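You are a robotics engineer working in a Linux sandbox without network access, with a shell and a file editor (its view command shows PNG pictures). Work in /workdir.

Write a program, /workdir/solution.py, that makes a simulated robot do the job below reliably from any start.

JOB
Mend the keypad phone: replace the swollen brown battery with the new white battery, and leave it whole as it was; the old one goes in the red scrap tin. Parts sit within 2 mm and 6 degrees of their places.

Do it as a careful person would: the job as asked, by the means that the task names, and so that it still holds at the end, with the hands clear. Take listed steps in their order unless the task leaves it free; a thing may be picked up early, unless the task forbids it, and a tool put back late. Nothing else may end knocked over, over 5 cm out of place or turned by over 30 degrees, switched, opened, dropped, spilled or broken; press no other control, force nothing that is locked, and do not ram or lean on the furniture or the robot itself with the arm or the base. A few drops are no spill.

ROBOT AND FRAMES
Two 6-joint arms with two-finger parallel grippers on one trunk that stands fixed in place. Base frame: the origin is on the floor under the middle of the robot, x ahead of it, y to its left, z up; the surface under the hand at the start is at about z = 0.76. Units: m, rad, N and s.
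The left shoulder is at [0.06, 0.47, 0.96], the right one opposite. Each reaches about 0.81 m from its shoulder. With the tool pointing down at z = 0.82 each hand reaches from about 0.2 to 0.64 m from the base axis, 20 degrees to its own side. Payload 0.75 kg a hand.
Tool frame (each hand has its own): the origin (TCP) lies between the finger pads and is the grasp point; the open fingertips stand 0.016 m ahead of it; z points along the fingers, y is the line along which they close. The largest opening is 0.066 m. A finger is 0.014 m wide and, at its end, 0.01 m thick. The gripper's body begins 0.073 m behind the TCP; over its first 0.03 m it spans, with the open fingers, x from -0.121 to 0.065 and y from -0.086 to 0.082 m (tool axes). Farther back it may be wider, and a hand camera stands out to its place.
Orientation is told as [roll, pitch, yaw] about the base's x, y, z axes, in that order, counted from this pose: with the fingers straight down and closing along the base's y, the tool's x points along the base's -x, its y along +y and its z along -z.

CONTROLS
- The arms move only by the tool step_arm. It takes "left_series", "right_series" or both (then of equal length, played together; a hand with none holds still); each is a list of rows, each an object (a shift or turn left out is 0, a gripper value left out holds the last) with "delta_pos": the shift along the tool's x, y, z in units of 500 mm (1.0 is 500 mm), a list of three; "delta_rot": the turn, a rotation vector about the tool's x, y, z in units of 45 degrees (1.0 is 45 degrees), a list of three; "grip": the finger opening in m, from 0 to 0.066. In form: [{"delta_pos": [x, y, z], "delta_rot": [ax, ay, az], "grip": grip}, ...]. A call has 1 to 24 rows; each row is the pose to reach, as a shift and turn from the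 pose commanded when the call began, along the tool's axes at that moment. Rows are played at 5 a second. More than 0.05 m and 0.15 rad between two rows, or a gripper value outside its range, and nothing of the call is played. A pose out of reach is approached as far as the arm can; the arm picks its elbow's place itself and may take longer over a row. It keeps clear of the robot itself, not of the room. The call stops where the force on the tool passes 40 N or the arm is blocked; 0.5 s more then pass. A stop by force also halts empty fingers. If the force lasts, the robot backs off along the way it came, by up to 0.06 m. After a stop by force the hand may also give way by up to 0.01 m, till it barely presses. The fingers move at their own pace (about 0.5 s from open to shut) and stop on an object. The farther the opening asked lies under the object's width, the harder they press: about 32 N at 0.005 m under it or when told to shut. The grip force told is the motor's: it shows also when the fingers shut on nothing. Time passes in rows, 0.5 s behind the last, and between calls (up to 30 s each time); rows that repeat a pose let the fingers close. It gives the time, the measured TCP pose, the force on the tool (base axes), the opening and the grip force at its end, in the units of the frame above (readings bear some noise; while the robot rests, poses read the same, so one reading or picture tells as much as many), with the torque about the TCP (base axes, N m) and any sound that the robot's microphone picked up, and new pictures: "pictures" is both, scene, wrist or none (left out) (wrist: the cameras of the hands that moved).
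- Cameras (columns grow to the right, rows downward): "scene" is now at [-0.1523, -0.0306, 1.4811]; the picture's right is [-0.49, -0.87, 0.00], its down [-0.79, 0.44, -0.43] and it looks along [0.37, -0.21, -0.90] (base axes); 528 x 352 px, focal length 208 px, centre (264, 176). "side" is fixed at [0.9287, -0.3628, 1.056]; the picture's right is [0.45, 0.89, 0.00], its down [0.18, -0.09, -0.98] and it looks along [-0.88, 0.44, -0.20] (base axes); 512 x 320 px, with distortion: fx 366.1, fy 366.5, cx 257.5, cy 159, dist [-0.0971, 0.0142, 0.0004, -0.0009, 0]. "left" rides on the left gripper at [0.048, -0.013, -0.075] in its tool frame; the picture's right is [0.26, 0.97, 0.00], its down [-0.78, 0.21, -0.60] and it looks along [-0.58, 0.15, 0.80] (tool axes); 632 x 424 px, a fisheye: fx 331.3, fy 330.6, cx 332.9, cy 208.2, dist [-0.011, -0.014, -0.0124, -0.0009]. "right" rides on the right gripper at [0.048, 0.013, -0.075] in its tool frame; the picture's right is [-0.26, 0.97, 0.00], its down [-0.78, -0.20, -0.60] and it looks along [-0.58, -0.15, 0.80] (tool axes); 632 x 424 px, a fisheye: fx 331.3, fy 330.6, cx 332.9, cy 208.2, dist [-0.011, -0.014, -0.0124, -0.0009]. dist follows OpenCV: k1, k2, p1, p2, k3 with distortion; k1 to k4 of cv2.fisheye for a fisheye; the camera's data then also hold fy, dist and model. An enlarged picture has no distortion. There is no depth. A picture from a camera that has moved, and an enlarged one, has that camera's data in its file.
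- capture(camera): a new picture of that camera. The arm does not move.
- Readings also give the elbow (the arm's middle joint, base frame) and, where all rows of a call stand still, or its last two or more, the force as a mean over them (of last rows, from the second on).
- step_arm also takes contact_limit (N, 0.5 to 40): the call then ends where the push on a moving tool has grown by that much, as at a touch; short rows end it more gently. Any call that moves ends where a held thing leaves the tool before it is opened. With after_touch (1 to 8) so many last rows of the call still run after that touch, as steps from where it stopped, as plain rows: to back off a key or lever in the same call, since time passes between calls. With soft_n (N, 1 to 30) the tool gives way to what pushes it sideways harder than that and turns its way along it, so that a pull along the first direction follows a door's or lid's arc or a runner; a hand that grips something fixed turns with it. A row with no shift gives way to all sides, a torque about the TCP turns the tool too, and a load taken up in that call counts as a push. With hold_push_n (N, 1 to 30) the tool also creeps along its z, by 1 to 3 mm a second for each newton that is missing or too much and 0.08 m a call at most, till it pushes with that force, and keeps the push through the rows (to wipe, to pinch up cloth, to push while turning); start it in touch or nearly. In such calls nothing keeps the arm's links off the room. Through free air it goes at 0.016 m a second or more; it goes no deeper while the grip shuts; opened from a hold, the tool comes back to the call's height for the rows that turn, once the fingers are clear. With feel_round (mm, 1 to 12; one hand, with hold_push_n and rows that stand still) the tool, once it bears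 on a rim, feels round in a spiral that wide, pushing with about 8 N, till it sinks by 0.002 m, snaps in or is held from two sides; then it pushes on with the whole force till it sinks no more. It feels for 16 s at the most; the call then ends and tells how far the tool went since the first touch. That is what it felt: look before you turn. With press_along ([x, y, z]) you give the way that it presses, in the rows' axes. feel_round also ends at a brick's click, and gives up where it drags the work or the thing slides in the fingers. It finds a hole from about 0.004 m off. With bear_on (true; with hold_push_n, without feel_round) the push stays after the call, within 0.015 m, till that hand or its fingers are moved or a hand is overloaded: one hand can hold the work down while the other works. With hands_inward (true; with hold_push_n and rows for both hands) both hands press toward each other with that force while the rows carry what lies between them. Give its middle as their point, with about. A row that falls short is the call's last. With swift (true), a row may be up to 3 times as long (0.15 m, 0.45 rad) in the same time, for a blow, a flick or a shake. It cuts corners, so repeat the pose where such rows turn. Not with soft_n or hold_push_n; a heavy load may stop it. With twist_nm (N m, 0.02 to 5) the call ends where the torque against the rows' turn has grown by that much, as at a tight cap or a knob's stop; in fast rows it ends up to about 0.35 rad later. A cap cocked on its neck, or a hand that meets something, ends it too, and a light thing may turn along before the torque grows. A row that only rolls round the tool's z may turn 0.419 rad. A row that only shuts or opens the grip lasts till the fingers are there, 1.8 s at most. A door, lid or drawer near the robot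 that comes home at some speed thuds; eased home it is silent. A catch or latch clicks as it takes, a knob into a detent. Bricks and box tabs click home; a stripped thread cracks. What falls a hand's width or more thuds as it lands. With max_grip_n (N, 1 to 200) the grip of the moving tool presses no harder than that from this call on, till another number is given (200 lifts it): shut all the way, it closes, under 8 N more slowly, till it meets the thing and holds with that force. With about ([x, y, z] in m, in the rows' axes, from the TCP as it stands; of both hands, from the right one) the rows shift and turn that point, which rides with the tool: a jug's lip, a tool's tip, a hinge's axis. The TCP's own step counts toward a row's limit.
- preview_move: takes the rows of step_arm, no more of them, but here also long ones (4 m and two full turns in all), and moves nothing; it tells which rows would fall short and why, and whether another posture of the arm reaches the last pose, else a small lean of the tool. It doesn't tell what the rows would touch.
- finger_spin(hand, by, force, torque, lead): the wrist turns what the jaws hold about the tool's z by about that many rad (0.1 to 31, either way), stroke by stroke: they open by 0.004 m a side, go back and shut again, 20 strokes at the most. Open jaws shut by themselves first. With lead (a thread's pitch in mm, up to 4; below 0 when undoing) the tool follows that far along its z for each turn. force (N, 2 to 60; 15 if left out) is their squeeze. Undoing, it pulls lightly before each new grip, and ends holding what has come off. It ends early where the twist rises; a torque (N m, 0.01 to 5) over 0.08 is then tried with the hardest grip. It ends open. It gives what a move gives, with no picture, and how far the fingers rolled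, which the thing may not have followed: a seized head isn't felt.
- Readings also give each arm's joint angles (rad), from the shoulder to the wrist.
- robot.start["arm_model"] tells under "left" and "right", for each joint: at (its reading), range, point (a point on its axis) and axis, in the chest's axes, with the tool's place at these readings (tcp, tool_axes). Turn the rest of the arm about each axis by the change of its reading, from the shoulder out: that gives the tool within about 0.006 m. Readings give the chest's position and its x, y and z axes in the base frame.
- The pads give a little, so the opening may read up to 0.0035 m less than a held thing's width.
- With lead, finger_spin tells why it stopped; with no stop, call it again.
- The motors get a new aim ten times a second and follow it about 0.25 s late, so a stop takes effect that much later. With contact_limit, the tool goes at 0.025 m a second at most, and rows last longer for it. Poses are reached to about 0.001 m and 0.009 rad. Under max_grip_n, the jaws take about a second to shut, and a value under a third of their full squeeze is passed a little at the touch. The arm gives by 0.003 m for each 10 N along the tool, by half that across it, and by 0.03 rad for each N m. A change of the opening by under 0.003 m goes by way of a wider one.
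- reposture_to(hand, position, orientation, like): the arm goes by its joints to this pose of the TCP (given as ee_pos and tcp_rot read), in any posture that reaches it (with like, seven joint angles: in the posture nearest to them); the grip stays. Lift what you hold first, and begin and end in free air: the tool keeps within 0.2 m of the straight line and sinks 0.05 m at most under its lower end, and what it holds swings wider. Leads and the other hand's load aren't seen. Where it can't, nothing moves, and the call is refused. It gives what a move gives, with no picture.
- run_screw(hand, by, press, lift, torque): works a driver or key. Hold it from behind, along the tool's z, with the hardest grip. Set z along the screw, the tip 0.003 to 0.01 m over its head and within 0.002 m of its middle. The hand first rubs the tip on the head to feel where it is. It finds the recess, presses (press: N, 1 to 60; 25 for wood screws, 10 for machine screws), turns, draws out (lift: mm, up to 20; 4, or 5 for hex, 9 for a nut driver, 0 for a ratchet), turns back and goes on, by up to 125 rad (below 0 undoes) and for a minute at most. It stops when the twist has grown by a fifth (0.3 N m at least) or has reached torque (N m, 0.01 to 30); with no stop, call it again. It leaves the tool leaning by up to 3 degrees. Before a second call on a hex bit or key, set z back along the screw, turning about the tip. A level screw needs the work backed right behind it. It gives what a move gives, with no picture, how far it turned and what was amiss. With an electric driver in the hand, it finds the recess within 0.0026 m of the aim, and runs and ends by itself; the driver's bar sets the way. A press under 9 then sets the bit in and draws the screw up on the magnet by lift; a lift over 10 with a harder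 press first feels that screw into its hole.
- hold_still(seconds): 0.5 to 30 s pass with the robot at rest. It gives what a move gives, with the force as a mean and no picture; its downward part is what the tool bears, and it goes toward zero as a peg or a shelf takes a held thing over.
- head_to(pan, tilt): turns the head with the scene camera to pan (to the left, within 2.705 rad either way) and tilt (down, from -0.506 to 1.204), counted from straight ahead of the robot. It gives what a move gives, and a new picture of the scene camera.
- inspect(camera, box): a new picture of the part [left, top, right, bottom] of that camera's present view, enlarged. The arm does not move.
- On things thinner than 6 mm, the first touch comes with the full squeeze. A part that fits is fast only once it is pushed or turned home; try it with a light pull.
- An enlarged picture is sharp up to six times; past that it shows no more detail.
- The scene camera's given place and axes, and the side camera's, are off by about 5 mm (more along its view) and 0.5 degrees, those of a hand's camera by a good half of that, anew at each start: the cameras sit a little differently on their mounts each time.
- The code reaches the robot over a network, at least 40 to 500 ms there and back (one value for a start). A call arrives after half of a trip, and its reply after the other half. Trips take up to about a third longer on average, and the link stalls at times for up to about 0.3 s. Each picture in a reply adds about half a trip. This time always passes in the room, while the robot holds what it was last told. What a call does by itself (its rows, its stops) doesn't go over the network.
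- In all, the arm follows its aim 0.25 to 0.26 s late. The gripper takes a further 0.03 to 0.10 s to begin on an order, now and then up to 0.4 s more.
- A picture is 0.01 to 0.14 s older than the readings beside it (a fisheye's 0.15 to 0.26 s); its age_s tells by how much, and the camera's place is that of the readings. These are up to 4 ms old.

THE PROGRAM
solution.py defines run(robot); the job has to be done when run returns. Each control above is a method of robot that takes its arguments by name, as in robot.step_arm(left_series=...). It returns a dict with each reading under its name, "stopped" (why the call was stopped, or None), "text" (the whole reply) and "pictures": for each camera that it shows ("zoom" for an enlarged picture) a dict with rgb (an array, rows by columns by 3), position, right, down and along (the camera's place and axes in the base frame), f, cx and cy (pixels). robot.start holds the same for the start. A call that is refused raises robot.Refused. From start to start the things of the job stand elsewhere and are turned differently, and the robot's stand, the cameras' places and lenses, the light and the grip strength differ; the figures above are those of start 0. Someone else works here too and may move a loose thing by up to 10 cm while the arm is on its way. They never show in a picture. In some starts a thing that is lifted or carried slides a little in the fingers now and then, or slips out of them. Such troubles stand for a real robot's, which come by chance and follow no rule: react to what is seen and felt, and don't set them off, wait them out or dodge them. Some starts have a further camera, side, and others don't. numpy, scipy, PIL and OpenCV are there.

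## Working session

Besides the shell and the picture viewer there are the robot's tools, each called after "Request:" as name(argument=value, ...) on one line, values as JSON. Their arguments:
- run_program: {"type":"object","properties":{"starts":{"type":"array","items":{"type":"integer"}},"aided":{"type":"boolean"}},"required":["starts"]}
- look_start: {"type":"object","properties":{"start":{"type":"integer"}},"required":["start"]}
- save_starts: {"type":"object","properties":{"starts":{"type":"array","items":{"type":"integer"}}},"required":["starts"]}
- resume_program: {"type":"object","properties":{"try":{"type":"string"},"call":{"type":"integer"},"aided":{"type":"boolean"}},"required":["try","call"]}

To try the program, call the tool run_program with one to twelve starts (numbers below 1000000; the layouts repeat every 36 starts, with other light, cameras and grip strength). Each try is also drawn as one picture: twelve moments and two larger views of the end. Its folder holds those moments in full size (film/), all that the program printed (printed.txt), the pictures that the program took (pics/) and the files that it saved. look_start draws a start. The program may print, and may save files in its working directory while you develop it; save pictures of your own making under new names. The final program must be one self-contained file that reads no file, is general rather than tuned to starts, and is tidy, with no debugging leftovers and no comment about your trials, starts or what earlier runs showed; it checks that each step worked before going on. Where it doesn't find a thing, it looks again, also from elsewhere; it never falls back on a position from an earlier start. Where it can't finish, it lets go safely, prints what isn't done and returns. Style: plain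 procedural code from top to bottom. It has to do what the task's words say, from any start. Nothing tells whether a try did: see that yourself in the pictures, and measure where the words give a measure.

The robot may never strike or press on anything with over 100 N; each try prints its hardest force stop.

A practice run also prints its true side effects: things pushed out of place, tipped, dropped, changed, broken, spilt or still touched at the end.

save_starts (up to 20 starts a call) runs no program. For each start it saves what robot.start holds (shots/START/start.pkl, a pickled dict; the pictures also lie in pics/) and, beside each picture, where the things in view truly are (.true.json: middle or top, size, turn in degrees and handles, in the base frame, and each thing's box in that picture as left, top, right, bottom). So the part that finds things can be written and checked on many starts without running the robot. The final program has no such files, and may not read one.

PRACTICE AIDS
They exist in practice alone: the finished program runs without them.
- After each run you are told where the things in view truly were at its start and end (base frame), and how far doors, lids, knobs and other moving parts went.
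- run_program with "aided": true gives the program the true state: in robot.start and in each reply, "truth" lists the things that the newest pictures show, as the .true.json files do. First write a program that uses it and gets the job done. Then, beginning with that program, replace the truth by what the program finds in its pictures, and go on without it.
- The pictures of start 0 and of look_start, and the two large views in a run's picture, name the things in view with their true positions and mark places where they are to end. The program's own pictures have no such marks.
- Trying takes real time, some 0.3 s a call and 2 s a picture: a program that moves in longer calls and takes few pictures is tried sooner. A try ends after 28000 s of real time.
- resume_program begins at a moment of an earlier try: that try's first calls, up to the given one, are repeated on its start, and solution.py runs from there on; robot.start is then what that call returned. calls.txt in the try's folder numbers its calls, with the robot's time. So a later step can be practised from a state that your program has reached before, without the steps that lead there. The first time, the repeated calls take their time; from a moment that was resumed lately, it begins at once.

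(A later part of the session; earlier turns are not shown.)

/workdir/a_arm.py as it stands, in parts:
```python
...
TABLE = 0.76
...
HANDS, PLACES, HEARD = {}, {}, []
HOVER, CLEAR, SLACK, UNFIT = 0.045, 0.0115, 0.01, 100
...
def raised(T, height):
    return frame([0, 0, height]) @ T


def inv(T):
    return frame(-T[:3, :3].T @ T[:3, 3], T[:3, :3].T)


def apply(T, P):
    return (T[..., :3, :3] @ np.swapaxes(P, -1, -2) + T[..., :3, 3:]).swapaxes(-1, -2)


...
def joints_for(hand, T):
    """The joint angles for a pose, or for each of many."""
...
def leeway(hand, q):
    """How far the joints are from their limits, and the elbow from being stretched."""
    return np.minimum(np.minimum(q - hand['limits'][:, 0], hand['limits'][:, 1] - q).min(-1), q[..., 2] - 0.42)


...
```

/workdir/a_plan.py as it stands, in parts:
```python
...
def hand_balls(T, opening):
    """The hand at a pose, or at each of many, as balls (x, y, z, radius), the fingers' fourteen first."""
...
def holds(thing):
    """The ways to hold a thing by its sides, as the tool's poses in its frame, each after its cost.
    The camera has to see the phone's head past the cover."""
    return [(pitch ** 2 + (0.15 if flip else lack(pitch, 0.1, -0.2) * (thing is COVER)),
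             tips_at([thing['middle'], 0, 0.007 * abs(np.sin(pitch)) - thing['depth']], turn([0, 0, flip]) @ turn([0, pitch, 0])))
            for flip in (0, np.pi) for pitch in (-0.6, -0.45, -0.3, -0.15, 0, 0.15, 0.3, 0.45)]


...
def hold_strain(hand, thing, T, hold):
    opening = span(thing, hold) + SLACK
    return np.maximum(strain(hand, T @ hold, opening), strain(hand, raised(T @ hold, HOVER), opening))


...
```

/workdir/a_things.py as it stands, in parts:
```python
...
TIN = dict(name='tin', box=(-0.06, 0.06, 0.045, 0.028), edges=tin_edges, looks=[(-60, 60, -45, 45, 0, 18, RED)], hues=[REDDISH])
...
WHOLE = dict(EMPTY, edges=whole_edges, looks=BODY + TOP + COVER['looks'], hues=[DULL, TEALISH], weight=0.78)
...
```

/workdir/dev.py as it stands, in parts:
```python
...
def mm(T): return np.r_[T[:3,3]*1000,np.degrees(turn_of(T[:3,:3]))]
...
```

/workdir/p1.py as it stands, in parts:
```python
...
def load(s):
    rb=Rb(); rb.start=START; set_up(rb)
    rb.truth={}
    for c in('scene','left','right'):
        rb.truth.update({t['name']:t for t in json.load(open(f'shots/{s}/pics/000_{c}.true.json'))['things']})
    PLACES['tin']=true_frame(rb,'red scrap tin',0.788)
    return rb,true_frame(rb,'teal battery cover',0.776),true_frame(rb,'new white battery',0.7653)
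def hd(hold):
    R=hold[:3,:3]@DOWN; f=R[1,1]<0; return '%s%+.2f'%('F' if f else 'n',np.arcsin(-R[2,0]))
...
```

```bash
cd /workdir && cat a_see.py a_find.py dev.py
```

```text
# ---------------------------------------------------------------- pictures

def pixels(pic, P):
    x, y, z = P[..., 0], P[..., 1], P[..., 2]
    if pic.get('model') == 'fisheye':
        r = np.hypot(x, y) + 1e-12
        t = np.arctan2(r, z)
        g = t * np.polyval([*pic['dist'][::-1], 1], t * t) / r
    else:
        g = 1 / np.maximum(z, 1e-4)
    return np.stack([pic['cx'] + pic['f'] * x * g, pic['cy'] + pic.get('fy', pic['f']) * y * g], -1)


def sample(img, uv):
    uv = uv.astype(np.float32)
    return cv2.remap(img, uv[..., 0], uv[..., 1], cv2.INTER_LINEAR, borderMode=cv2.BORDER_REPLICATE)


def zoom(robot, camera, lens, P):
    """An enlarged picture that holds the points P (in the camera's frame), with its colours."""
    uv = pixels(lens, P)
    size = lens['rgb'].shape[1::-1]
    lo = np.clip(uv.min(0), 0, np.subtract(size, 40))
    hi = np.clip(uv.max(0), lo + 40, size)
    return coloured(robot.inspect(camera=camera, box=[int(v) for v in (*lo, *hi)])['pictures']['zoom'])


def coloured(pic):
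    r, g, b = cv2.split(cv2.GaussianBlur(pic['rgb'].astype(np.float32), (0, 0), 0.8) + 12)
    light = r + g + b
    return dict(pic, colours=np.dstack([light / np.median(light), (g - r) / (g + r), (g - b) / (g + b)]))


def hand_picture(robot, hand, P):
    """The hand camera's picture of the points P, with its place and a mask of what the fingers and their load leave free."""
    place = hand['pose'] @ hand['eye']
    pic = zoom(robot, hand['name'], robot.start['pictures'][hand['name']], apply(inv(place), P))
    y = hand['opening'] / 2
    fingers = [TIP_IN_VIEW + [[a * x, s * (y + b * out + 0.001 * (2 * b - 1)), z] for a in (-1, 1) for b in (0, 1)
                      for x, out, z in ((0.0062, 0.002, 0.001), (0.02, 0.024, -0.045))] for s in (-1, 1)]
    return dict(pic, place=place, free=unhidden(pic, [apply(inv(hand['eye']), F) for F in fingers]))


def unhidden(pic, bodies):
    free = np.ones(pic['rgb'].shape[:2], np.float32)
    for P in bodies:
        cv2.fillConvexPoly(free, cv2.convexHull(np.clip(pixels(pic, P), -2e4, 2e4).astype(np.int32)), 0)
    free[:3], free[-3:], free[:, :3], free[:, -3:] = 0, 0, 0, 0
    return free


def without(pic, thing, T, margin):
    return dict(pic, free=pic['free'] * unhidden(pic, [apply(inv(pic['place']) @ T, corners(thing, margin))]))


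def overhead(pic, plane, reach, cell):
    """The picture's colours on a square of the plane, less those of the bare table, and where the picture shows it."""
    s = np.arange(-round(reach / cell), round(reach / cell) + 1) * cell
    x, y = np.meshgrid(s, s)
    uv = pixels(pic, apply(inv(pic['place']) @ plane, np.dstack([x, y, 0 * x])))
    blur = 0.4 * np.linalg.norm(np.diff(uv[len(s) // 2, len(s) // 2:][:2], axis=0))
    C, shown = sample(cv2.GaussianBlur(pic['colours'], (0, 0), np.clip(blur, 0.3, 8)), uv), sample(pic['free'], uv) > 0.99
    C[..., 0] = np.log(C[..., 0])
    brown = shown & (C[..., 1] < -0.045) & (C[..., 1] > -0.22)
    C -= np.median(C[brown], 0) if brown.sum() > 50 else np.float32(WOOD)
    return C * shown[..., None], shown


def hues(C):
    green = C[..., 1] > 0.2
    return np.select([C[..., 1] < -0.11, green & (C[..., 2] < -0.08 - 0.1 * C[..., 1]), green & (C[..., 2] > 0.07), green],
                     [REDDISH, BLUISH, GREENISH, TEALISH], DULL)


def evened(colours):
    """Scales colours so that faint differences count beside strong ones."""
    return (np.arcsinh(np.multiply(colours, [1, 20, 15])) * [3, 1, 1]).astype(np.float32)


def drawing(thing, slant, cell):
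    """The thing on the bare table, with the sides that show at this slant, and the drawing's first corner."""
    P = corners(thing, 0.007)
    P = P[:, :2] - P[:, 2:] * slant
    x, y = np.meshgrid(*(np.arange(lo, hi, cell) for lo, hi in zip(P.min(0), P.max(0))))
    img = np.zeros(x.shape + (3,), np.float32)
    for x0, x1, y0, y1, top, bottom, colour in thing['looks']:
        for d in np.linspace(bottom, top, (bottom - top + 7) // 4):
            u, v = x * 1000 - d * slant[0], y * 1000 - d * slant[1]
            part = np.prod(np.clip(np.array([np.minimum(u - x0, x1 - u), np.minimum(v - y0, y1 - v)]) / cell / 1000 + 0.5, 0, 1), 0)
            img += part[..., None] * (evened(np.subtract(colour, [0.45 * (d > top), 0, 0])) - img)
    return img - img.mean((0, 1)), P.min(0)


def search(pic, thing, guess, reach, yaws, cell):
    """The pose, near the guess and in its plane, at which the thing's drawing best matches what the picture shows, after its score."""
    C, shown = overhead(pic, guess, reach + np.linalg.norm(corners(thing, 0.015), axis=1).max(), cell)
    C = evened(C) * cv2.blur(np.isin(hues(C), thing['hues']).astype(np.float32), (3, 3))[..., None]
    layers = [C, (C * C).sum(2), shown.astype(np.float32)]
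    n, best = len(C) // 2, (-1, guess)
    for yaw in yaws:
        plane = guess @ level([0, 0, 0], yaw)
        eye = (inv(plane) @ pic['place'])[:3, 3]
        D, corner = drawing(thing, np.clip(eye[:2] / eye[2], -1.5, 1.5), cell)
        img, squared, shown = (cv2.warpAffine(v, cv2.getRotationMatrix2D((n, n), np.degrees(yaw), 1), C.shape[:2]) for v in layers)
        match = cv2.matchTemplate(img, D, cv2.TM_CCORR)
        sums, squares, area = (cv2.boxFilter(v, -1, D.shape[1::-1], anchor=(0, 0), normalize=False)[:match.shape[0], :match.shape[1]]
                               for v in (img, squared, shown + 1e-3))
        drawn = np.dstack([cv2.matchTemplate(shown, v, cv2.TM_CCORR) for v in (*cv2.split(D), (D * D).sum(2))])
        spread = squares + drawn[..., 3] - ((sums ** 2).sum(2) + (drawn[..., :3] ** 2).sum(2)) / area
        score = 2.1 * (match - (sums * drawn[..., :3]).sum(2) / area) / (spread + 0.1 * (D * D).sum())
        x, y = np.meshgrid(*((np.arange(m) - n) * cell - c for m, c in zip(score.shape[::-1], corner)))
        k = np.argmax(np.where(np.hypot(x, y) <= reach, score, -1))
        if score.flat[k] > best[0]:
            best = (score.flat[k], plane @ frame([x.flat[k], y.flat[k], 0]))
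    return best


def across(pic, T, E):
    """The edge points in the picture, with the ways along and across their edges."""
    uv = pixels(pic, apply(T, E[:, :3]))
    t = pixels(pic, apply(T, E[:, :3] + 1e-4 * E[:, 3:6])) - uv
    t /= np.linalg.norm(t, axis=1, keepdims=True) + 1e-12
    return uv, t, t[:, ::-1] * [1, -1]


def edge_steps(pic, T, E, reach):
    """For each edge point: the place of the best fitting colour step across it, the way across, and the step's strength."""
    uv, t, n = across(pic, T, E)
    s = np.arange(-reach - 1, reach + 1.01, 0.5)
    profile = sum(sample(pic['colours'], uv[:, None] + s[None, :, None] * n[:, None] + a * t[:, None]) for a in (-3, -1.5, 0, 1.5, 3)) / 5
    g = ((profile[:, 4:] - profile[:, :-4]) * E[:, None, 6:]).sum(2)
    s = s[2:-2]
    k = np.clip(np.argmax(g * np.exp(-0.5 * (s / reach) ** 2), 1), 1, len(s) - 2)
    a, b, c = (g[np.arange(len(k)), k + i] for i in (-1, 0, 1))
    d = s[k] + 0.5 * np.clip(0.5 * (a - c) / np.minimum(a - 2 * b + c, -1e-6), -1, 1)
    return uv + d[:, None] * n, n, b


def best_shifts(pic, edges, guess, reach, depth=0):
    """The three distinct shifts of the guess, in its own axes, that lay its edges best on the picture's."""
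    T = inv(pic['place']) @ guess
    E = edges(inv(T)[:3, 3])
    steps = [np.arange(-round(r / 0.0006), round(r / 0.0006) + 1) * 0.0006 for r in (reach, reach, depth)]
    shifts = np.stack(np.meshgrid(*steps), -1).reshape(-1, 3)
    n = 3 * across(pic, T, E)[2]
    uv = pixels(pic, apply(T, E[None, :, :3] + shifts[:, None]))
    step = ((sample(pic['colours'], uv + n) - sample(pic['colours'], uv - n)) * E[:, 6:]).sum(2)
    score, best = (np.clip(step, -0.25, 0.25) * sample(pic['free'], uv)).sum(1), []
    for _ in range(3):
        best.append(shifts[score.argmax()])
        score[np.linalg.norm(shifts - best[-1], axis=1) < 0.002] = -np.inf
    return best


def fit(pic, edges, guess, doubt, shift=(0, 0, 0), reaches=(10, 6, 4, 3, 2)):
    """Refines a pose by the thing's edges, held near the guess by the doubt (m, rad). Also gives the share of edges that agree."""
    start, sigma = inv(pic['place']) @ guess, np.repeat(doubt, 3)
    x = np.r_[shift, 0, 0, 0] / sigma

    def posed(x):
        return start @ frame(x[:3] * sigma[:3], turn(x[3:] * sigma[3:]))

    for reach in reaches:
        E = edges(inv(posed(x))[:3, 3])
        E = E[sample(pic['free'], pixels(pic, apply(posed(x), E[None, :, :3])))[0] > 0.99]
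        if len(E) < 12:
            return guess, 0
        found, n, strength = edge_steps(pic, posed(x), E, reach)
        sure = np.clip(strength / 0.06, 0, 1)

        def misses(x):
            return ((pixels(pic, apply(posed(x), E[:, :3])) - found) * n).sum(1)

        for _ in range(4):
            r = misses(x)
            J = np.stack([(misses(x + 1e-3 * e) - r) / 1e-3 for e in np.eye(6)], 1)
            w = sure ** 2 / ((reach / 4) ** 2 + r ** 2) / 4
            x = x - np.linalg.solve(J.T @ (J * w[:, None]) + np.eye(6), J.T @ (w * r) + x)
    agrees, lengthwise = (np.abs(misses(x)) < 1) & (sure > 0.4), np.abs(E[:, 3]) > 0.7
    return pic['place'] @ posed(x), min([agrees.sum() / max(len(E), 60)] + [agrees[k].mean() + 0.2 for k in (lengthwise, ~lengthwise) if k.sum() > 7])


def find_camera(robot, hand):
    """Finds where the hand's camera really sits, from its view of the open fingertips, unless it has had a clear one."""
    if hand['sighted'] > 0.9:
        return
    ends = []
    for s in (-1, 1):
        a, b = (TIP_IN_VIEW * 1000 + [x, s * (hand['opening'] * 500 - 0.1), 0] for x in (5, -5))
        c = a + [0, s * 1.7, 0]
        ends += [pair[::s] for pair in ((c + [2.4, s * 5.1, -12], c), (a, b), (b, b + [-5.4, s * 1.45, -15]))]
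    E = lines(ends, GREYER - BRIGHT, 1.0)
    pic = hand_picture(robot, hand, apply(hand['pose'], E[:, :3] * [2, 1.25, 1]))
    pic['free'] = unhidden(pic, [])
    tool, share = fit(pic, lambda eye: E, hand['pose'], (0.003, 0.002), best_shifts(pic, lambda eye: E, hand['pose'], 0.007, 0.007)[0])
    log('eye', hand['name'], mm(inv(hand['pose']) @ tool), share)  #D
    if share > hand['sighted']:
        hand['eye'], hand['sighted'] = inv(tool) @ pic['place'], share


# ---------------------------------------------------------------- finding things

def track(pic, thing, guess, doubt):
    """The pose of a thing that is known to within some mm, and the share of its edges that agree."""
    best = (guess, 0)
    for shift in best_shifts(pic, thing['edges'], guess, 0.0045):
        if best[1] < 0.93:
            found = fit(pic, thing['edges'], guess, doubt, shift)
            best = found if found[1] > best[1] + 0.03 else best
    seen(pic, thing, guess, *best)  #D
    return best


def identify(pic, thing, guess, reach, halves=(0,)):
    """Likewise for a thing that is only roughly known and may lie aslant."""
    best, rng = (guess, 0), np.random.default_rng(0)
    matches = [search(pic, thing, guess, reach, half + np.radians(np.arange(-15, 16, 3)), 0.001) for half in halves]
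    starts = [T for score, T in sorted(matches, key=lambda match: -match[0]) if score > 0.25]
    for k in range(16 * len(starts)):
        if best[1] < 0.93:
            start = best[0] if k % 4 == 3 else starts[k % 4 % len(starts)]
            start = start @ frame(rng.normal(0, 0.002 * (k > 1), 3), turn(rng.normal(0, 0.12 * (k > 1), 3) * [1, 1, 0.1]))
            found = fit(pic, thing['edges'], start, (0.01, 0.1), reaches=(30, 20, 12, 8, 5, 3, 2)[k // 4 % 3:])
            best = found if found[1] > best[1] + 0.03 else best
    seen(pic, thing, guess, *best)  #D
    return best


def follow(pic, thing, guess, doubt, reach):
    """Tracks a thing, and seeks it farther off where that fits badly."""
    best = track(pic, thing, guess, doubt)
    found = identify(pic, thing, guess, reach) if best[1] < 0.82 else best
    return found if 1 - found[1] < 0.45 * (1 - best[1]) else best


def peer(robot, hand, P=np.zeros((0, 3))):
    """The hand's picture of the points P. It also tells how the load sits in the fingers, and leaves the load out."""
    if not hand['load']:
        return hand_picture(robot, hand, P)
    thing, T = hand['load'], hand['pose'] @ hand['held']
    pic = hand_picture(robot, hand, np.vstack([P, apply(T, corners(thing, 0.006))]))
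    found, share = follow(pic, thing, T, (0.003, 0.03), 0.012)
    if share < 0.45 or not has_hold(hand, thing):
        raise Setback(f"the {thing['name']} does not sit in the fingers as it should")
    hand['held'] = inv(hand['pose']) @ found
    return without(pic, thing, found, 0.0006)


def look(robot, hand, thing, guess, rough=False):
    """The thing's pose as the hand's camera sees it."""
    pic = peer(robot, hand, apply(guess, corners(thing, 0.03 if rough else 0.008)))
    if not rough:
        T, share = follow(pic, thing, guess, (0.0015, 0.008), 0.025)
    elif thing['edges'] is battery_edges:
        turned = search(pic, thing, guess, 0.035, np.radians(np.arange(0, 360, 15)), 0.003)[1]
        T, share = identify(pic, thing, turned, 0.012, (0, np.pi))
    else:
        T, share = identify(pic, thing, guess, 0.035)
    if share < (0.62 if rough else 0.5):
        raise Setback(f"the {thing['name']} is not where it was")
    PLACES[thing['name']] = T
    return T


def sits(robot, hand, T, body, part, place, slack):
    """Whether a part has its place on the phone at T, each told by its edges. The hand goes where its camera has the head in view."""
    hold = hand['hold']
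    move(robot, hand, T @ frame([0.03 * (hold[0, 0] > 0), 0, HOVER]) @ hold, 0.012, WIDE)
    pic = peer(robot, hand, apply(T, corners(WHOLE, 0.008)))
    T, share = track(pic, dict(edges=body), T, (0.0015, 0.008))
    found, part_share = track(pic, dict(edges=part), T @ place, (0.0015, 0.03))
    log('   sits', mm(inv(T @ place) @ found), share, part_share)  #D
    return share > 0.55 and part_share > 0.7 and near(found, T @ place, slack, 30 * slack)


def park(robot, hand):
    """Draws the hand back and takes it out of the scene camera's view."""
    home = frame([0.30, 0.36 * hand['side'], 0.98], DOWN)
    if not hand['parked']:
        back = (TABLE + 0.08 - hand['pose'][2, 3]) / -hand['pose'][2, 2]
        if back > 0.005:
            move(robot, hand, hand['pose'] @ frame([0, 0, -back]), 0.015)
        move(robot, hand, home, 0.04, WIDE)
        note(robot.reposture_to(hand=hand['name'], position=home[:3, 3].tolist(), orientation=[0, 0, 0],
                                like=np.insert(joints_for(hand, home), 2, 0).tolist()))
        hand.update(aim=between(home, hand['pose'], 0.5), parked=True)
        find_camera(robot, hand)


def survey(robot):
    """The scene camera's picture of the bench. It also finds the tin."""
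    lens = robot.head_to(pan=0, tilt=0.95)['pictures']['scene']
    bench = np.array([[x, y, 0] for x in (-0.23, 0.23) for y in (-0.32, 0.32)])
    view = zoom(robot, 'scene', lens, apply(inv(camera_pose(lens)) @ BENCH, bench))
    view = dict(view, place=camera_pose(view), free=unhidden(view, []))
    VIEWS.append((len(LOG) - 1, dict(PLACES)))  #D
    find(robot, view, [TIN], 0.4)
    return view


def from_above(robot, hand):
    """A hand camera's picture of its half of the bench."""
    move(robot, hand, frame([0.27, 0.1 * hand['side'], 1.03], DOWN), 0.04)
    pic = hand_picture(robot, hand, apply(BENCH, np.array([[x, y * hand['side'], 0] for x in (-0.2, 0.2) for y in (-0.08, 0.3)])))
    park(robot, hand)
    return pic


def spy(view, thing, around, reach):
    """The score and pose of the thing's best match on the table, near a pose."""
    start = level([*around[:2, 3], TABLE + thing['box'][3]], heading(around))
    T = search(view, thing, start, reach, np.radians(np.arange(0, 360, 15)), 0.003)[1]
    yaws = np.radians(np.arange(-9, 10, 3))
    score, T = search(view, thing, T, 0.008, np.r_[yaws, yaws + np.pi], 0.001)
    log('   spy', model_name(thing), reach, float(score), mm(T)[[0, 1, 5]])  #D
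    return score * thing.get('weight', 1), T


def find(robot, view, forms, sure, but=None):
    """Which of its forms a thing has, and its pose, passing over a like thing. Where the scene leaves doubt, the hands look too."""
    name, matches = forms[0]['name'], []
    for hand in (None, *HANDS.values()):
        pic = from_above(robot, hand) if hand else view
        if but and but['name'] in PLACES:
            pic = without(pic, but, PLACES[but['name']], 0.004)
        matches += [(*spy(pic, form, *area), form) for form in forms for area in ((PLACES.get(name, BENCH), 0.02), (BENCH, 0.28))]
        score, T, form = max(matches, key=lambda match: match[0])
        if score > sure:
            break
    if score < 0.75 * sure:
        raise Setback(f'the {name} is not to be seen')
    PLACES[name] = T
    return form, T


def find_part(robot, view, thing, but=None):
    """The pose of the cover or of a battery, with the way round and the slant at which a hand saw it last."""
    last = PLACES.get(thing['name'])
    T = find(robot, view, [thing], 0.7, but)[1]
    if last is not None:
        T = T @ level([0, 0, 0], np.pi * (abs(swing(last, T)) > np.pi / 2))
        if near(T, last, 0.03, 0.6):
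            T = level(T[:3, 3], swing(last, T)) @ frame(R=last[:3, :3])
    PLACES[thing['name']] = T
    return T


def find_in_bay(thing, phone):
    """The pose of a battery that the scene shows in the phone's bay, turned as a hand saw it there last."""
    T = phone @ BAY
    last = PLACES.get(thing['name'], T)
    return frame(T[:3, 3], last[:3, :3]) if near(T, last, 0.045, 4) else T


import pickle, atexit
np.set_printoptions(suppress=True, linewidth=200, precision=2)
LOG=[]; SEEN=[]; VIEWS=[]; MOVES=[]
OUT=open('out.txt','a') if 'NOOUT' not in globals() else None
def log(*a): print(*[round(float(v),3) if isinstance(v,(float,np.floating)) else v for v in a],file=OUT,flush=True)
def pack(pic): return dict({k:v for k,v in pic.items() if k not in('colours','free','rgb')},png=cv2.imencode('.png',pic['rgb'])[1])
def unpack(pic): return dict(pic,rgb=cv2.imdecode(pic['png'],1))
class Rec:
    def __init__(s,robot): s.r=robot; s.start=robot.start; s.Refused=robot.Refused; LOG.append(('start',{},robot.start,{})); s.truth={t['name']:t for t in robot.start.get('truth',[])}
    def __getattr__(s,n):
        f=getattr(s.r,n)
        def g(**k):
            c={h:{a:(b['name'] if a=='load' and b else b) for a,b in v.items()} for h,v in HANDS.items()}
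            o=f(**k); LOG.append((n,k,dict(o,pictures={a:pack(b) for a,b in o.get('pictures',{}).items() if k.get('camera')=='scene' or n=='head_to'}),c))
            s.truth.update({t['name']:t for t in o.get('truth',[])})
            x=extra(o)
            if x and n not in('inspect','capture','head_to'): log('   call',len(LOG)-1,n,x[:250])
            if k.get('camera')=='scene':
                for t in o.get('truth',[]):
                    if t['name'] in('black keypad phone','teal battery cover','new white battery','swollen brown battery','red scrap tin'): log('      truth',t['name'],t['centre'],(t['yaw']+270)%360-180,t['tilt'])
            return o
        return g
KEEP=('clock','left_','right_','chest','head pan','left joints allow','right joints allow')
def extra(r): return ' | '.join(l for l in r['text'].split('\n') if not l.startswith(KEEP))
def true_frame(robot,name,z):
    t=robot.truth[name]; return frame([*t['centre'][:2],z],turn([0,0,np.radians(t['yaw']+90)]))
def mm(T): return np.r_[T[:3,3]*1000,np.degrees(turn_of(T[:3,:3]))]
def tip_in(hand,T): return mm(inv(T)@hand['pose']@frame(TIP,DOWN))
def draw(pic,edges,T,k=1,im=None):
    if im is None: im=cv2.resize(pic['rgb'],None,fx=k,fy=k,interpolation=cv2.INTER_CUBIC)
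    L=inv(pic['place'])@T; E=edges(inv(L)[:3,3]); u=pixels(pic,apply(L,E[:,:3])); uv=(u+0.5)*k-0.5
    f,n,s=edge_steps(pic,L,E,2); ok=(np.abs(((u-f)*n).sum(1))<1)&(s>0.024); fr=sample(pic['free'],u[None])[0]>0.99
    for p,o,v in zip(uv,ok,fr):
        if np.abs(p).max()<5000: cv2.circle(im,(int(round(p[0]*16)),int(round(p[1]*16))),22,((0,255,0) if o else (255,0,0)) if v else (0,0,255),-1,cv2.LINE_AA,4)
    return im
def model_name(thing): return next((k for k in('COVER','NEW','OLD','TIN','EMPTY','WITH_OLD','WITH_NEW','WHOLE') if globals()[k] is thing),'other')
def seen(pic,thing,guess,T,share):
    if OUT is None: return
    n=len(SEEN); SEEN.append(dict(pic=pack(pic),free=np.packbits(pic['free']>0.5),name=model_name(thing),guess=guess,T=T,share=share,call=len(LOG)-1))
    log('   seen',n,'call',len(LOG)-1,model_name(thing),float(share),'d',mm(inv(guess)@T))
    cv2.imwrite('seen%03d.jpg'%n,draw(pic,thing['edges'],T)[...,::-1],[1,88])
def dump():
    pickle.dump(LOG,open('log.pkl','wb')); pickle.dump(SEEN,open('seen.pkl','wb')); pickle.dump(VIEWS,open('views.pkl','wb')); pickle.dump(MOVES,open('moves.pkl','wb'))
def hd(hold):
    R=hold[:3,:3]@DOWN; f=R[1,1]<0; x=apply(hold,TIP[None])[0,0]; return '%s%+.2f'%('E' if abs(R[1,1])<0.5 else 'F' if f else 'n',np.arcsin(-R[2,0]))+('' if abs(x)<1e-4 else '@%.0f'%(1000*x))
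if 'run' in globals():
    job=run
    def run(robot):
        try: job(Rec(robot))
        finally: dump()
```

```bash
cd /workdir && cat p1.py p2.py p3.py v4.py ev.py lw.py pp.py sm.sh ot.sh
```

```text
NOOUT=1
exec(''.join(open(f).read() for f in('a_arm.py','a_things.py','a_see.py','a_find.py','a_plan.py','dev.py')))
import json,time,sys
class Rb: pass
START=pickle.load(open('runs/021_start0/log.pkl','rb'))[0][2]
def load(s):
    rb=Rb(); rb.start=START; set_up(rb)
    rb.truth={}
    for c in('scene','left','right'):
        rb.truth.update({t['name']:t for t in json.load(open(f'shots/{s}/pics/000_{c}.true.json'))['things']})
    PLACES['tin']=true_frame(rb,'red scrap tin',0.788)
    return rb,true_frame(rb,'teal battery cover',0.776),true_frame(rb,'new white battery',0.7653)
def hd(hold):
    R=hold[:3,:3]@DOWN; f=R[1,1]<0; return '%s%+.2f'%('F' if f else 'n',np.arcsin(-R[2,0]))
if __name__=='__main__':
  for s in range(36):
    rb,P,N=load(s); t0=time.time(); b=plan_opening(P)
    if b[0]>=UNFIT: o='NONE'
    else:
        c,w,hold,h,T=b; z=-T[:3,2]
        A=np.vstack([arm_balls(w,raised(P@hold,e),0.06) for e in(0,.025,HOVER)])
        o='%.2f %-5s %s q2 %.2f | az %4.0f lean %2.0f q2 %.2f clr %2.0f'%(c,w['name'],hd(hold),joints_for(w,P@hold)[2],np.degrees(np.arctan2(z[1],z[0])),np.degrees(np.arccos(z[2])),joints_for(h,P@T)[2],1000*clearance(A,arm_balls(h,P@T,0)))
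    W=ways_to_hold(NEW,P@BAY); d=[(c+hold_strain(h,NEW,N@hold),h['name'],hd(hold)) for c,h,hold in W]
    tins=[PLACES['tin']@level([x,0,-0.018],y) for x in(-.015,0,.015) for y in np.radians(np.arange(0,360,30))]
    e=[(c+0.5*min(hold_strain(h,NEW,G@hold) for G in tins),h['name'],hd(hold)) for c,h,hold in W[:8]]
    print('%2d'%s,o,'|| bay %.2f %s %s'%(W[0][0],W[0][1]['name'][0],hd(W[0][2])),'| new %.2f %.1s %s'%min(d),'| tin %.2f %.1s %s'%min(e),'%.1fs'%(time.time()-t0))
from p1 import *
for s in range(36):
    rb,P,N=load(s); t0=time.time(); b=plan_opening(P[None],0)
    if b[0]>=UNFIT: o='NONE'
    else:
        c,_,w,hold,h,T=b; z=-T[:3,2]
        A=np.vstack([arm_balls(w,raised(P@hold,e),0.06) for e in(0,.025,HOVER)])
        o='%.2f %-5s %s q2 %.2f | az %4.0f lean %2.0f q2 %.2f clr %2.0f'%(c,w['name'],hd(hold),joints_for(w,P@hold)[2],np.degrees(np.arctan2(z[1],z[0])),np.degrees(np.arccos(z[2])),joints_for(h,P@T)[2],1000*clearance(A,arm_balls(h,P@T,0)))
    print(s,o,'%.1f'%(time.time()-t0))
from p1 import *
for s in range(36):
    rb,P,N=load(s); W=ways_to_hold(WHOLE,P); print(s,'%.2f %s %s'%(W[0][0],W[0][1]['name'][0],hd(W[0][2])) if W else 'NONE',len(W),end=' | ')
exec(open('o1.py').read())
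OUT=sys.stdout
V=pickle.load(open('allviews.pkl','rb'))
def view_of(v):
    p=coloured(unpack(v['pic'])); return dict(p,place=camera_pose(p),free=unhidden(p,[]))
for v in V:
    if v['call']>8: continue
    PLACES.clear(); view=view_of(v); print('==',v['run']); t0=time.time()
    find(None,view,[TIN],0.4)
    form,phone=find(None,view,[WHOLE,WITH_OLD],0.55)
    N=find_part(None,view,NEW)
    print('t',time.time()-t0)
    c,*plan=plan_opening(phone[None],0); print('open',c)
    sh=plan_shift(view,phone); print('shift',sh[0],sh[1]['name'],hd(sh[2]),mm(sh[3])[[0,1,5]],mm(phone)[[0,1,5]],time.time()-t0)
    P=sh[3] if sh[0]+0.3<c else phone
    c,P,worker,hold,holder,lean=plan_opening(P[None],0)
    print('cover spot',mm(plan_stop(view,COVER,P,[(0,worker,hold)],P[None])[3]),time.time()-t0)
    tin=PLACES['tin']
    goals = np.array([tin @ level([x, 0, -0.0185], yaw) for x in (-0.012, 0, 0.012) for yaw in np.arange(16) * np.pi / 8])
    plan_carry(view,OLD,P@BAY,goals,False)
    plan_carry(view,NEW,N,(P@BAY)[None])
    plan_carry(view,WITH_NEW,P,phone[None],False)
    print(time.time()-t0)
import pickle,sys,numpy as np,glob,os
np.set_printoptions(suppress=True,precision=1)
for f in sys.argv[1:]:
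    L=pickle.load(open(f'runs/{f}/log.pkl','rb')); T={}; T0={}; snd=[]; F=0
    for n,k,o,c in L:
        for t in o.get('truth',[]): T[t['name']]=t; T0.setdefault(t['name'],t)
        if o.get('heard'): snd.append(str(o['heard']))
        for h in('left','right'):
            if h+'_contact_force' in o: F=max(F,np.linalg.norm(o[h+'_contact_force']))
    p=T['black keypad phone']; a=np.radians(p['yaw']+90); R=np.array([[np.cos(a),np.sin(a)],[-np.sin(a),np.cos(a)]])
    def rel(n,x0,z0):
        t=T[n]; d=(np.array(t['centre'])-p['centre'])*1000; return '%s y%d t%d'%(np.r_[R@d[:2]-[x0,0],d[2]-z0],(t['yaw']-p['yaw']+180)%360-180,t['tilt'])
    def mv(n): return '%.0fmm/%d'%(np.linalg.norm(np.subtract(T[n]['centre'],T0[n]['centre']))*1000,(T[n]['yaw']-T0[n]['yaw']+180)%360-180)
    print(f,'bat',rel('new white battery',-19.9,2),'cov',rel('teal battery cover',-18.7,4),'old %.0f'%(1000*np.linalg.norm(np.subtract(T['swollen brown battery']['centre'],T['red scrap tin']['centre'])[:2])),'ph',mv('black keypad phone'),'tin',mv('red scrap tin'),'rest',mv('battery rest'),'F%.0f'%F,''.join(s[0] for s in snd),len(L))
import pickle,sys,numpy as np,re
N={'phone':('black keypad phone',768),'cover':('teal battery cover',764),'new battery':('new white battery',763),'old battery':('swollen brown battery',767)}
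for f in sys.argv[1:]:
    L=pickle.load(open(f'runs/{f}/log.pkl','rb')); T={}; H=[]
    for n,k,o,c in L:
        for t in o.get('truth',[]): T[t['name']]=t
        H.append(dict(T))
    for i in range(2,len(L)):
        for h,v in L[i][3].items():
            b=L[i-1][3].get(h)
            if b and b['load'] and not v['load']:
                nm,z=N[b['load']]; d=H[i-1][nm]['centre'][2]*1000-H[i][nm]['centre'][2]*1000
                if d>4.5:
                    j=i-1; zs=[]
                    while L[j][0]=='step_arm' and len(zs)<6: zs.append(H[j][nm]['centre'][2]*1000-z); j-=1
                    print(f,i,h,b['load'],'fell %.0f'%d,'z',np.round(zs[::-1]),'q',np.round(b['q'],2),'bias',np.round(b['bias']*1000))
import pickle,sys,numpy as np
for f in sys.argv[1:]:
    L=pickle.load(open(f'runs/{f}/log.pkl','rb')); T={}; Z=[]
    for n,k,o,c in L:
        for t in o.get('truth',[]): T[t['name']]=t
        Z.append((T['black keypad phone']['centre'][2]*1000-768,T['teal battery cover']['centre'][2]*1000-772,T['black keypad phone']['tilt']))
    carries=sum(1 for i in range(1,len(L)) if any(v['load']=='phone' for v in L[i][3].values()) and not any(v['load']=='phone' for v in L[i-1][3].values()))
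    s=''
    for i,(n,k,o,c) in enumerate(L):
        if o.get('heard')=='pop' and not any(v['load']=='cover' for v in c.values()):
            s+=' | %d n%d ld %s z %s -> %s'%(i,len(k.get('left_series',k.get('right_series',[]))),[v['load'] for v in c.values() if v['load']],'%.0f,%.0f'%Z[i-1][:2],'%.0f,%.0f t%d'%Z[i])
    if carries: print(f,carries,s)
#!/bin/sh
# one-line story of each run
for r in "$@"; do echo "== $r"; grep "^[a-zS]\|heard\|plan \|left the tool\|force on" runs/$r/out.txt | grep -v "^eye\|call .* stopped in" | sed 's/  */ /g; s/step_arm //g; s/ call / /; s/\[[^]]*\]//g; s/^ plan / /; s/open_phone/OPEN/; s/scrap_old_battery/SCRAP/; s/fit_new_battery/FIT/; s/close_phone/CLOSE/; s/heard: //; s/ battery//; s/right /R/g; s/left /L/g' | cut -c1-90 | head -60 | awk '{printf "%s;", $0} END {print ""}'; done
#!/bin/sh
# ot.sh run from to : compact log
grep -v "TIN 0\| 0.02 \|truth red\|^eye" runs/$1/out.txt | sed -n "$2,$3p" | cut -c1-${4:-135}
```

```bash
cd /workdir && export OMP_NUM_THREADS=1 && ./sm.sh 035_start14 036_start17 036_start23 && python3 p3.py; echo; python3 p2.py
```

```text
== 035_start14
OPEN 0; opening 1.779; shift 1.064 ;OPEN 29; opening 0.36; 62 pop;OPEN 77;SCRAP 82; old stop 2.422 Rn+0.30  direct 1.87 Rn+0.30;SCRAP 107;FIT 112; new stop 1.365 Ln+0.30  direct 204.74 LF-0.15;FIT 134; new stop 0.643 Ln-0.15  direct 0.31 Ln-0.30;FIT 174;CLOSE 183; cover stop 1.165 Rn+0.15  direct 0.19 Rn+0.30; 214 snap;CLOSE 216; phone stop 2.139 Rn+0.30@15  direct 1.95 Ln-0.60@15;CLOSE 258;
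== 036_start17
OPEN 0; opening 100; shift 0.619 ; 20 pop;OPEN 25; opening 0.48;SETBACK the phone is not where it was;OPEN 33; opening 0.599;SETBACK the phone is not where it was;OPEN 40; opening 0.705;SETBACK the phone is not where it was;OPEN 47; opening 0.79;SETBACK the phone is not where it was;OPEN 53; opening 0.905; shift 0.989 ;SETBACK the phone is not where it was;OPEN 59; opening 0.98; shift 1.039 ;SETBACK the phone is not where it was;OPEN 65; opening 1.099; shift 1.088 ;SETBACK the phone is not where it was;OPEN 72; opening 1.205; shift 1.139 ;SETBACK the phone is not where it was;OPEN 79; opening 1.267; shift 1.189 ;SETBACK the phone is not where it was;OPEN 85; opening 1.329; shift 1.239 ;SETBACK the phone is not where it was;OPEN 91; opening 1.458; shift 1.289 ;SETBACK the phone is not where it was;OPEN 97; opening 1.526; shift 1.338 ;SETBACK the phone is not where it was;OPEN 103; opening 1.63; shift 1.389 ;SETBACK the phone is not where it was;OPEN 111; opening 1.706; shift 1.439 ;SETBACK the phone is not where it was;OPEN 120; opening 1.795; shift 1.489 ;SETBACK the phone is not where it was;
== 036_start23
OPEN 0; opening 100; shift 0.494 ;SETBACK the fingers do not get down to the phone;OPEN 24; opening 100; shift 0.635 ;OPEN 54; opening 0.411; 82 pop;OPEN 98; opening 100; shift 0.752 ;OPEN 133; opening 0.455;OPEN 182; cover stop 1.862 Rn+0.30 ;OPEN 221; cover stop 0.888 Rn+0.30 ;OPEN 258; cover stop 0.947 Rn+0.30 ;OPEN 297;SCRAP 303; old stop 1.868 Rn-0.00  direct 0.83 Rn-0.00;SCRAP 328;FIT 333; new stop 0.452 Rn-0.00  direct 0.18 Rn-0.00;FIT 362;CLOSE 373; cover stop 0.654 Rn+0.30  direct 0.12 Rn+0.30; 406 snap;CLOSE 408; phone stop 0.141 Rn-0.00@15  direct 0.17 Rn-0.00@15;CLOSE 457;
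0 0.16 r n-0.15 16 | 1 0.02 l n-0.15 11 | 2 0.09 r n-0.30 10 | 3 0.63 r n-0.30 9 | 4 0.14 r n-0.30 10 | 5 0.06 r n-0.15 11 | 6 0.32 r n-0.00 15 | 7 0.17 l n-0.00 20 | 8 0.05 r n-0.15 25 | 9 0.02 r n-0.15 16 | 10 0.03 r n-0.15 24 | 11 0.17 r n-0.30 14 | 12 0.01 r n-0.00 7 | 13 0.41 l n-0.45 5 | 14 NONE 0 | 15 0.03 l n-0.15 18 | 16 0.21 r n-0.45 5 | 17 0.02 r n-0.15 11 | 18 0.03 r n-0.15 22 | 19 0.25 l n-0.30 14 | 20 0.03 r n-0.00 24 | 21 0.08 l n-0.15 14 | 22 0.05 r n-0.15 18 | 23 0.02 r n-0.15 11 | 24 0.03 l n-0.15 11 | 25 0.24 l n-0.45 4 | 26 0.29 r n-0.45 5 | 27 0.21 r n-0.30 7 | 28 0.09 r n-0.30 12 | 29 0.09 r n-0.30 6 | 30 0.02 r n-0.15 22 | 31 0.03 r n-0.15 11 | 32 0.00 r n-0.00 23 | 33 0.51 r n-0.00 16 | 34 0.04 r n-0.15 22 | 35 0.29 l n-0.45 6 | 
0 0.54 left  F+0.45 q2 1.13 | az  -30 lean 36 q2 1.06 clr 28 0.4
1 NONE 0.3
2 NONE 0.4
3 1.32 left  F+0.45 q2 0.84 | az  -30 lean 36 q2 0.94 clr 28 0.4
4 NONE 0.4
5 2.01 left  F+0.45 q2 0.79 | az  -45 lean 36 q2 0.91 clr 25 0.5
6 NONE 0.4
7 0.48 right F+0.45 q2 1.42 | az   15 lean 36 q2 1.17 clr 35 0.4
8 0.94 left  F+0.30 q2 1.43 | az  -15 lean 36 q2 1.12 clr 20 0.5
9 0.71 left  F+0.45 q2 1.03 | az  -30 lean 36 q2 0.97 clr 28 0.4
10 1.68 right F+0.30 q2 1.55 | az   15 lean 36 q2 0.82 clr 20 0.4
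11 52.07 left  F+0.45 q2 1.16 | az  -45 lean 36 q2 0.63 clr 20 0.4
12 NONE 0.4
13 NONE 0.4
14 1.84 left  F+0.45 q2 0.78 | az  -45 lean 36 q2 1.09 clr 25 0.4
15 0.60 right F+0.45 q2 1.25 | az   30 lean 36 q2 1.08 clr 28 0.5
16 1.15 right F+0.45 q2 1.46 | az   45 lean 36 q2 0.90 clr 25 0.4
17 NONE 0.4
18 NONE 0.5
19 1.22 right F+0.45 q2 1.27 | az   45 lean 36 q2 0.85 clr 25 0.5
20 1.88 left  F+0.30 q2 1.29 | az  -15 lean 36 q2 0.84 clr 20 0.5
21 51.90 right F+0.45 q2 1.03 | az   45 lean 36 q2 0.70 clr 20 0.5
22 0.79 left  F+0.45 q2 1.17 | az  -30 lean 36 q2 0.99 clr 28 0.3
23 NONE 0.4
24 2.05 right F+0.45 q2 0.80 | az   45 lean 36 q2 0.86 clr 25 0.4
25 1.15 left  F+0.45 q2 1.42 | az  -30 lean 36 q2 1.00 clr 28 0.4
26 NONE 0.3
27 NONE 0.3
28 51.71 right F+0.45 q2 1.53 | az   45 lean 36 q2 0.70 clr 25 0.4
29 52.41 right F+0.45 q2 1.64 | az   45 lean 36 q2 0.61 clr 25 0.3
30 52.56 right F+0.30 q2 1.59 | az   15 lean 36 q2 0.61 clr 20 0.4
31 NONE 0.4
32 0.50 left  F+0.30 q2 1.50 | az   -0 lean 36 q2 1.24 clr 25 0.5
33 NONE 0.5
34 1.28 right F+0.30 q2 1.54 | az   15 lean 36 q2 0.92 clr 20 0.4
35 NONE 0.4
```

View /workdir/shots/14/pics/000_scene.png

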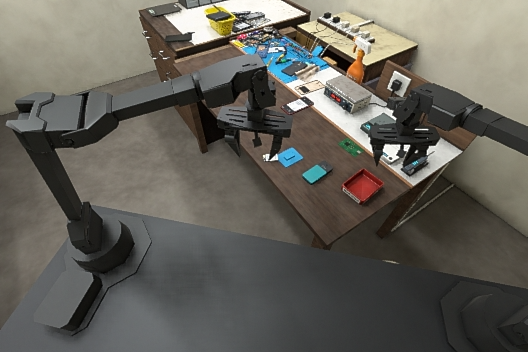

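```bash
cd /workdir && export OMP_NUM_THREADS=1 && cat > p4.py <<'E'
from p1 import *
def parts(hand,T,opening):
    q, B = joints_for(hand, T), hand_balls(T, opening)
    P, radius = B[..., :3], B[..., 3]
    in_tin = apply(inv(PLACES['tin']), P)
    outside = np.abs(in_tin[..., :2]) - TIN['box'][1:3] + 0.0015
    to_wall = np.linalg.norm(np.maximum(outside, 0), axis=-1) + np.minimum(outside.max(-1), 0)
    return 'q2 %.2f q4 %.2f lee %.2f tab %.0f tin %.0f'%(q[2],q[4],leeway(hand,q),1000*((P[..., 2] - radius)[..., 14:].min(-1) - TABLE),1000*(np.hypot(to_wall, np.maximum(in_tin[..., 2], 0)) - radius).min(-1))
for s in map(int,sys.argv[1:]):
    rb,P,N=load(s); print(s,mm(P),mm(PLACES['tin']))
    for h in HANDS.values():
        for c,hold in holds(WHOLE):
            print(h['name'],hd(hold),parts(h,P@hold,0.06),'|',parts(h,raised(P@hold,HOVER),0.06),'%.2f'%(c+hold_strain(h,WHOLE,P,hold)))
E
python3 p4.py 14
```

```text
14 [486. -50. 776.   0.   0. -40.] [ 463. -217.  788.    0.    0.  -39.]
left n-0.60 q2 0.43 q4 0.85 lee -0.06 tab 47 tin 44 | q2 0.41 q4 0.93 lee -0.01 tab 92 tin 62 205.18
left n-0.45 q2 0.40 q4 1.03 lee -0.05 tab 59 tin 43 | q2 0.40 q4 1.10 lee -0.02 tab 104 tin 63 204.81
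left n-0.30 q2 0.40 q4 1.19 lee -0.03 tab 71 tin 43 | q2 0.40 q4 1.26 lee -0.02 tab 116 tin 63 204.42
left n-0.15 q2 0.40 q4 1.35 lee -0.03 tab 80 tin 43 | q2 0.40 q4 1.41 lee -0.02 tab 125 tin 63 204.22
left n-0.00 q2 0.40 q4 1.50 lee -0.03 tab 82 tin 44 | q2 0.40 q4 1.56 lee -0.02 tab 127 tin 63 204.18
left n+0.15 q2 0.40 q4 1.64 lee -0.03 tab 82 tin 43 | q2 0.40 q4 1.70 lee -0.02 tab 127 tin 64 204.26
left n+0.30 q2 0.40 q4 1.78 lee -0.04 tab 76 tin 42 | q2 0.40 q4 1.84 lee -0.02 tab 121 tin 64 204.47
left n+0.45 q2 0.40 q4 1.92 lee -0.05 tab 56 tin 40 | q2 0.40 q4 1.97 lee -0.02 tab 101 tin 63 204.82
left F-0.60 q2 0.40 q4 2.05 lee -0.07 tab 47 tin 39 | q2 0.40 q4 2.10 lee -0.02 tab 92 tin 61 205.63
left F-0.45 q2 0.40 q4 1.92 lee -0.05 tab 59 tin 40 | q2 0.40 q4 1.97 lee -0.02 tab 104 tin 62 204.97
left F-0.30 q2 0.40 q4 1.78 lee -0.04 tab 71 tin 42 | q2 0.40 q4 1.84 lee -0.02 tab 116 tin 63 204.62
left F-0.15 q2 0.40 q4 1.64 lee -0.03 tab 80 tin 43 | q2 0.40 q4 1.70 lee -0.02 tab 125 tin 63 204.41
left F-0.00 q2 0.40 q4 1.50 lee -0.03 tab 82 tin 44 | q2 0.40 q4 1.56 lee -0.02 tab 127 tin 63 204.33
left F+0.15 q2 0.40 q4 1.35 lee -0.03 tab 82 tin 44 | q2 0.40 q4 1.41 lee -0.02 tab 127 tin 64 204.37
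left F+0.30 q2 0.40 q4 1.19 lee -0.03 tab 76 tin 43 | q2 0.40 q4 1.26 lee -0.02 tab 121 tin 64 204.57
left F+0.45 q2 0.40 q4 1.03 lee -0.05 tab 56 tin 43 | q2 0.40 q4 1.10 lee -0.02 tab 101 tin 64 204.96
right n-0.60 q2 0.57 q4 1.41 lee 0.01 tab 47 tin 44 | q2 0.56 q4 1.48 lee 0.08 tab 92 tin 62 103.60
right n-0.45 q2 0.57 q4 1.39 lee 0.04 tab 59 tin 43 | q2 0.54 q4 1.48 lee 0.10 tab 104 tin 63 202.29
right n-0.30 q2 0.55 q4 1.40 lee 0.04 tab 71 tin 43 | q2 0.49 q4 1.50 lee 0.07 tab 116 tin 63 202.78
right n-0.15 q2 0.48 q4 1.44 lee 0.02 tab 80 tin 43 | q2 0.40 q4 1.56 lee -0.02 tab 125 tin 63 204.17
right n-0.00 q2 0.40 q4 1.50 lee -0.02 tab 82 tin 44 | q2 0.40 q4 1.58 lee -0.02 tab 127 tin 63 204.15
right n+0.15 q2 0.40 q4 1.53 lee -0.02 tab 82 tin 43 | q2 0.40 q4 1.61 lee -0.02 tab 127 tin 64 204.17
right n+0.30 q2 0.40 q4 1.57 lee -0.03 tab 76 tin 42 | q2 0.40 q4 1.64 lee -0.02 tab 121 tin 64 204.40
right n+0.45 q2 0.40 q4 1.62 lee -0.05 tab 56 tin 40 | q2 0.40 q4 1.69 lee -0.02 tab 101 tin 63 204.81
right F-0.60 q2 0.40 q4 1.67 lee -0.08 tab 47 tin 39 | q2 0.40 q4 1.73 lee -0.02 tab 92 tin 61 205.73
right F-0.45 q2 0.40 q4 1.62 lee -0.05 tab 59 tin 40 | q2 0.40 q4 1.69 lee -0.02 tab 104 tin 62 204.96
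right F-0.30 q2 0.40 q4 1.57 lee -0.03 tab 71 tin 42 | q2 0.40 q4 1.64 lee -0.02 tab 116 tin 63 204.55
right F-0.15 q2 0.40 q4 1.53 lee -0.02 tab 80 tin 43 | q2 0.40 q4 1.61 lee -0.02 tab 125 tin 63 204.32
right F-0.00 q2 0.40 q4 1.50 lee -0.02 tab 82 tin 44 | q2 0.40 q4 1.58 lee -0.02 tab 127 tin 63 204.30
right F+0.15 q2 0.48 q4 1.44 lee 0.02 tab 82 tin 44 | q2 0.40 q4 1.56 lee -0.02 tab 127 tin 64 204.32
right F+0.30 q2 0.55 q4 1.40 lee 0.04 tab 76 tin 43 | q2 0.49 q4 1.50 lee 0.07 tab 121 tin 64 202.93
right F+0.45 q2 0.57 q4 1.39 lee 0.04 tab 56 tin 43 | q2 0.54 q4 1.48 lee 0.10 tab 101 tin 64 202.44
```

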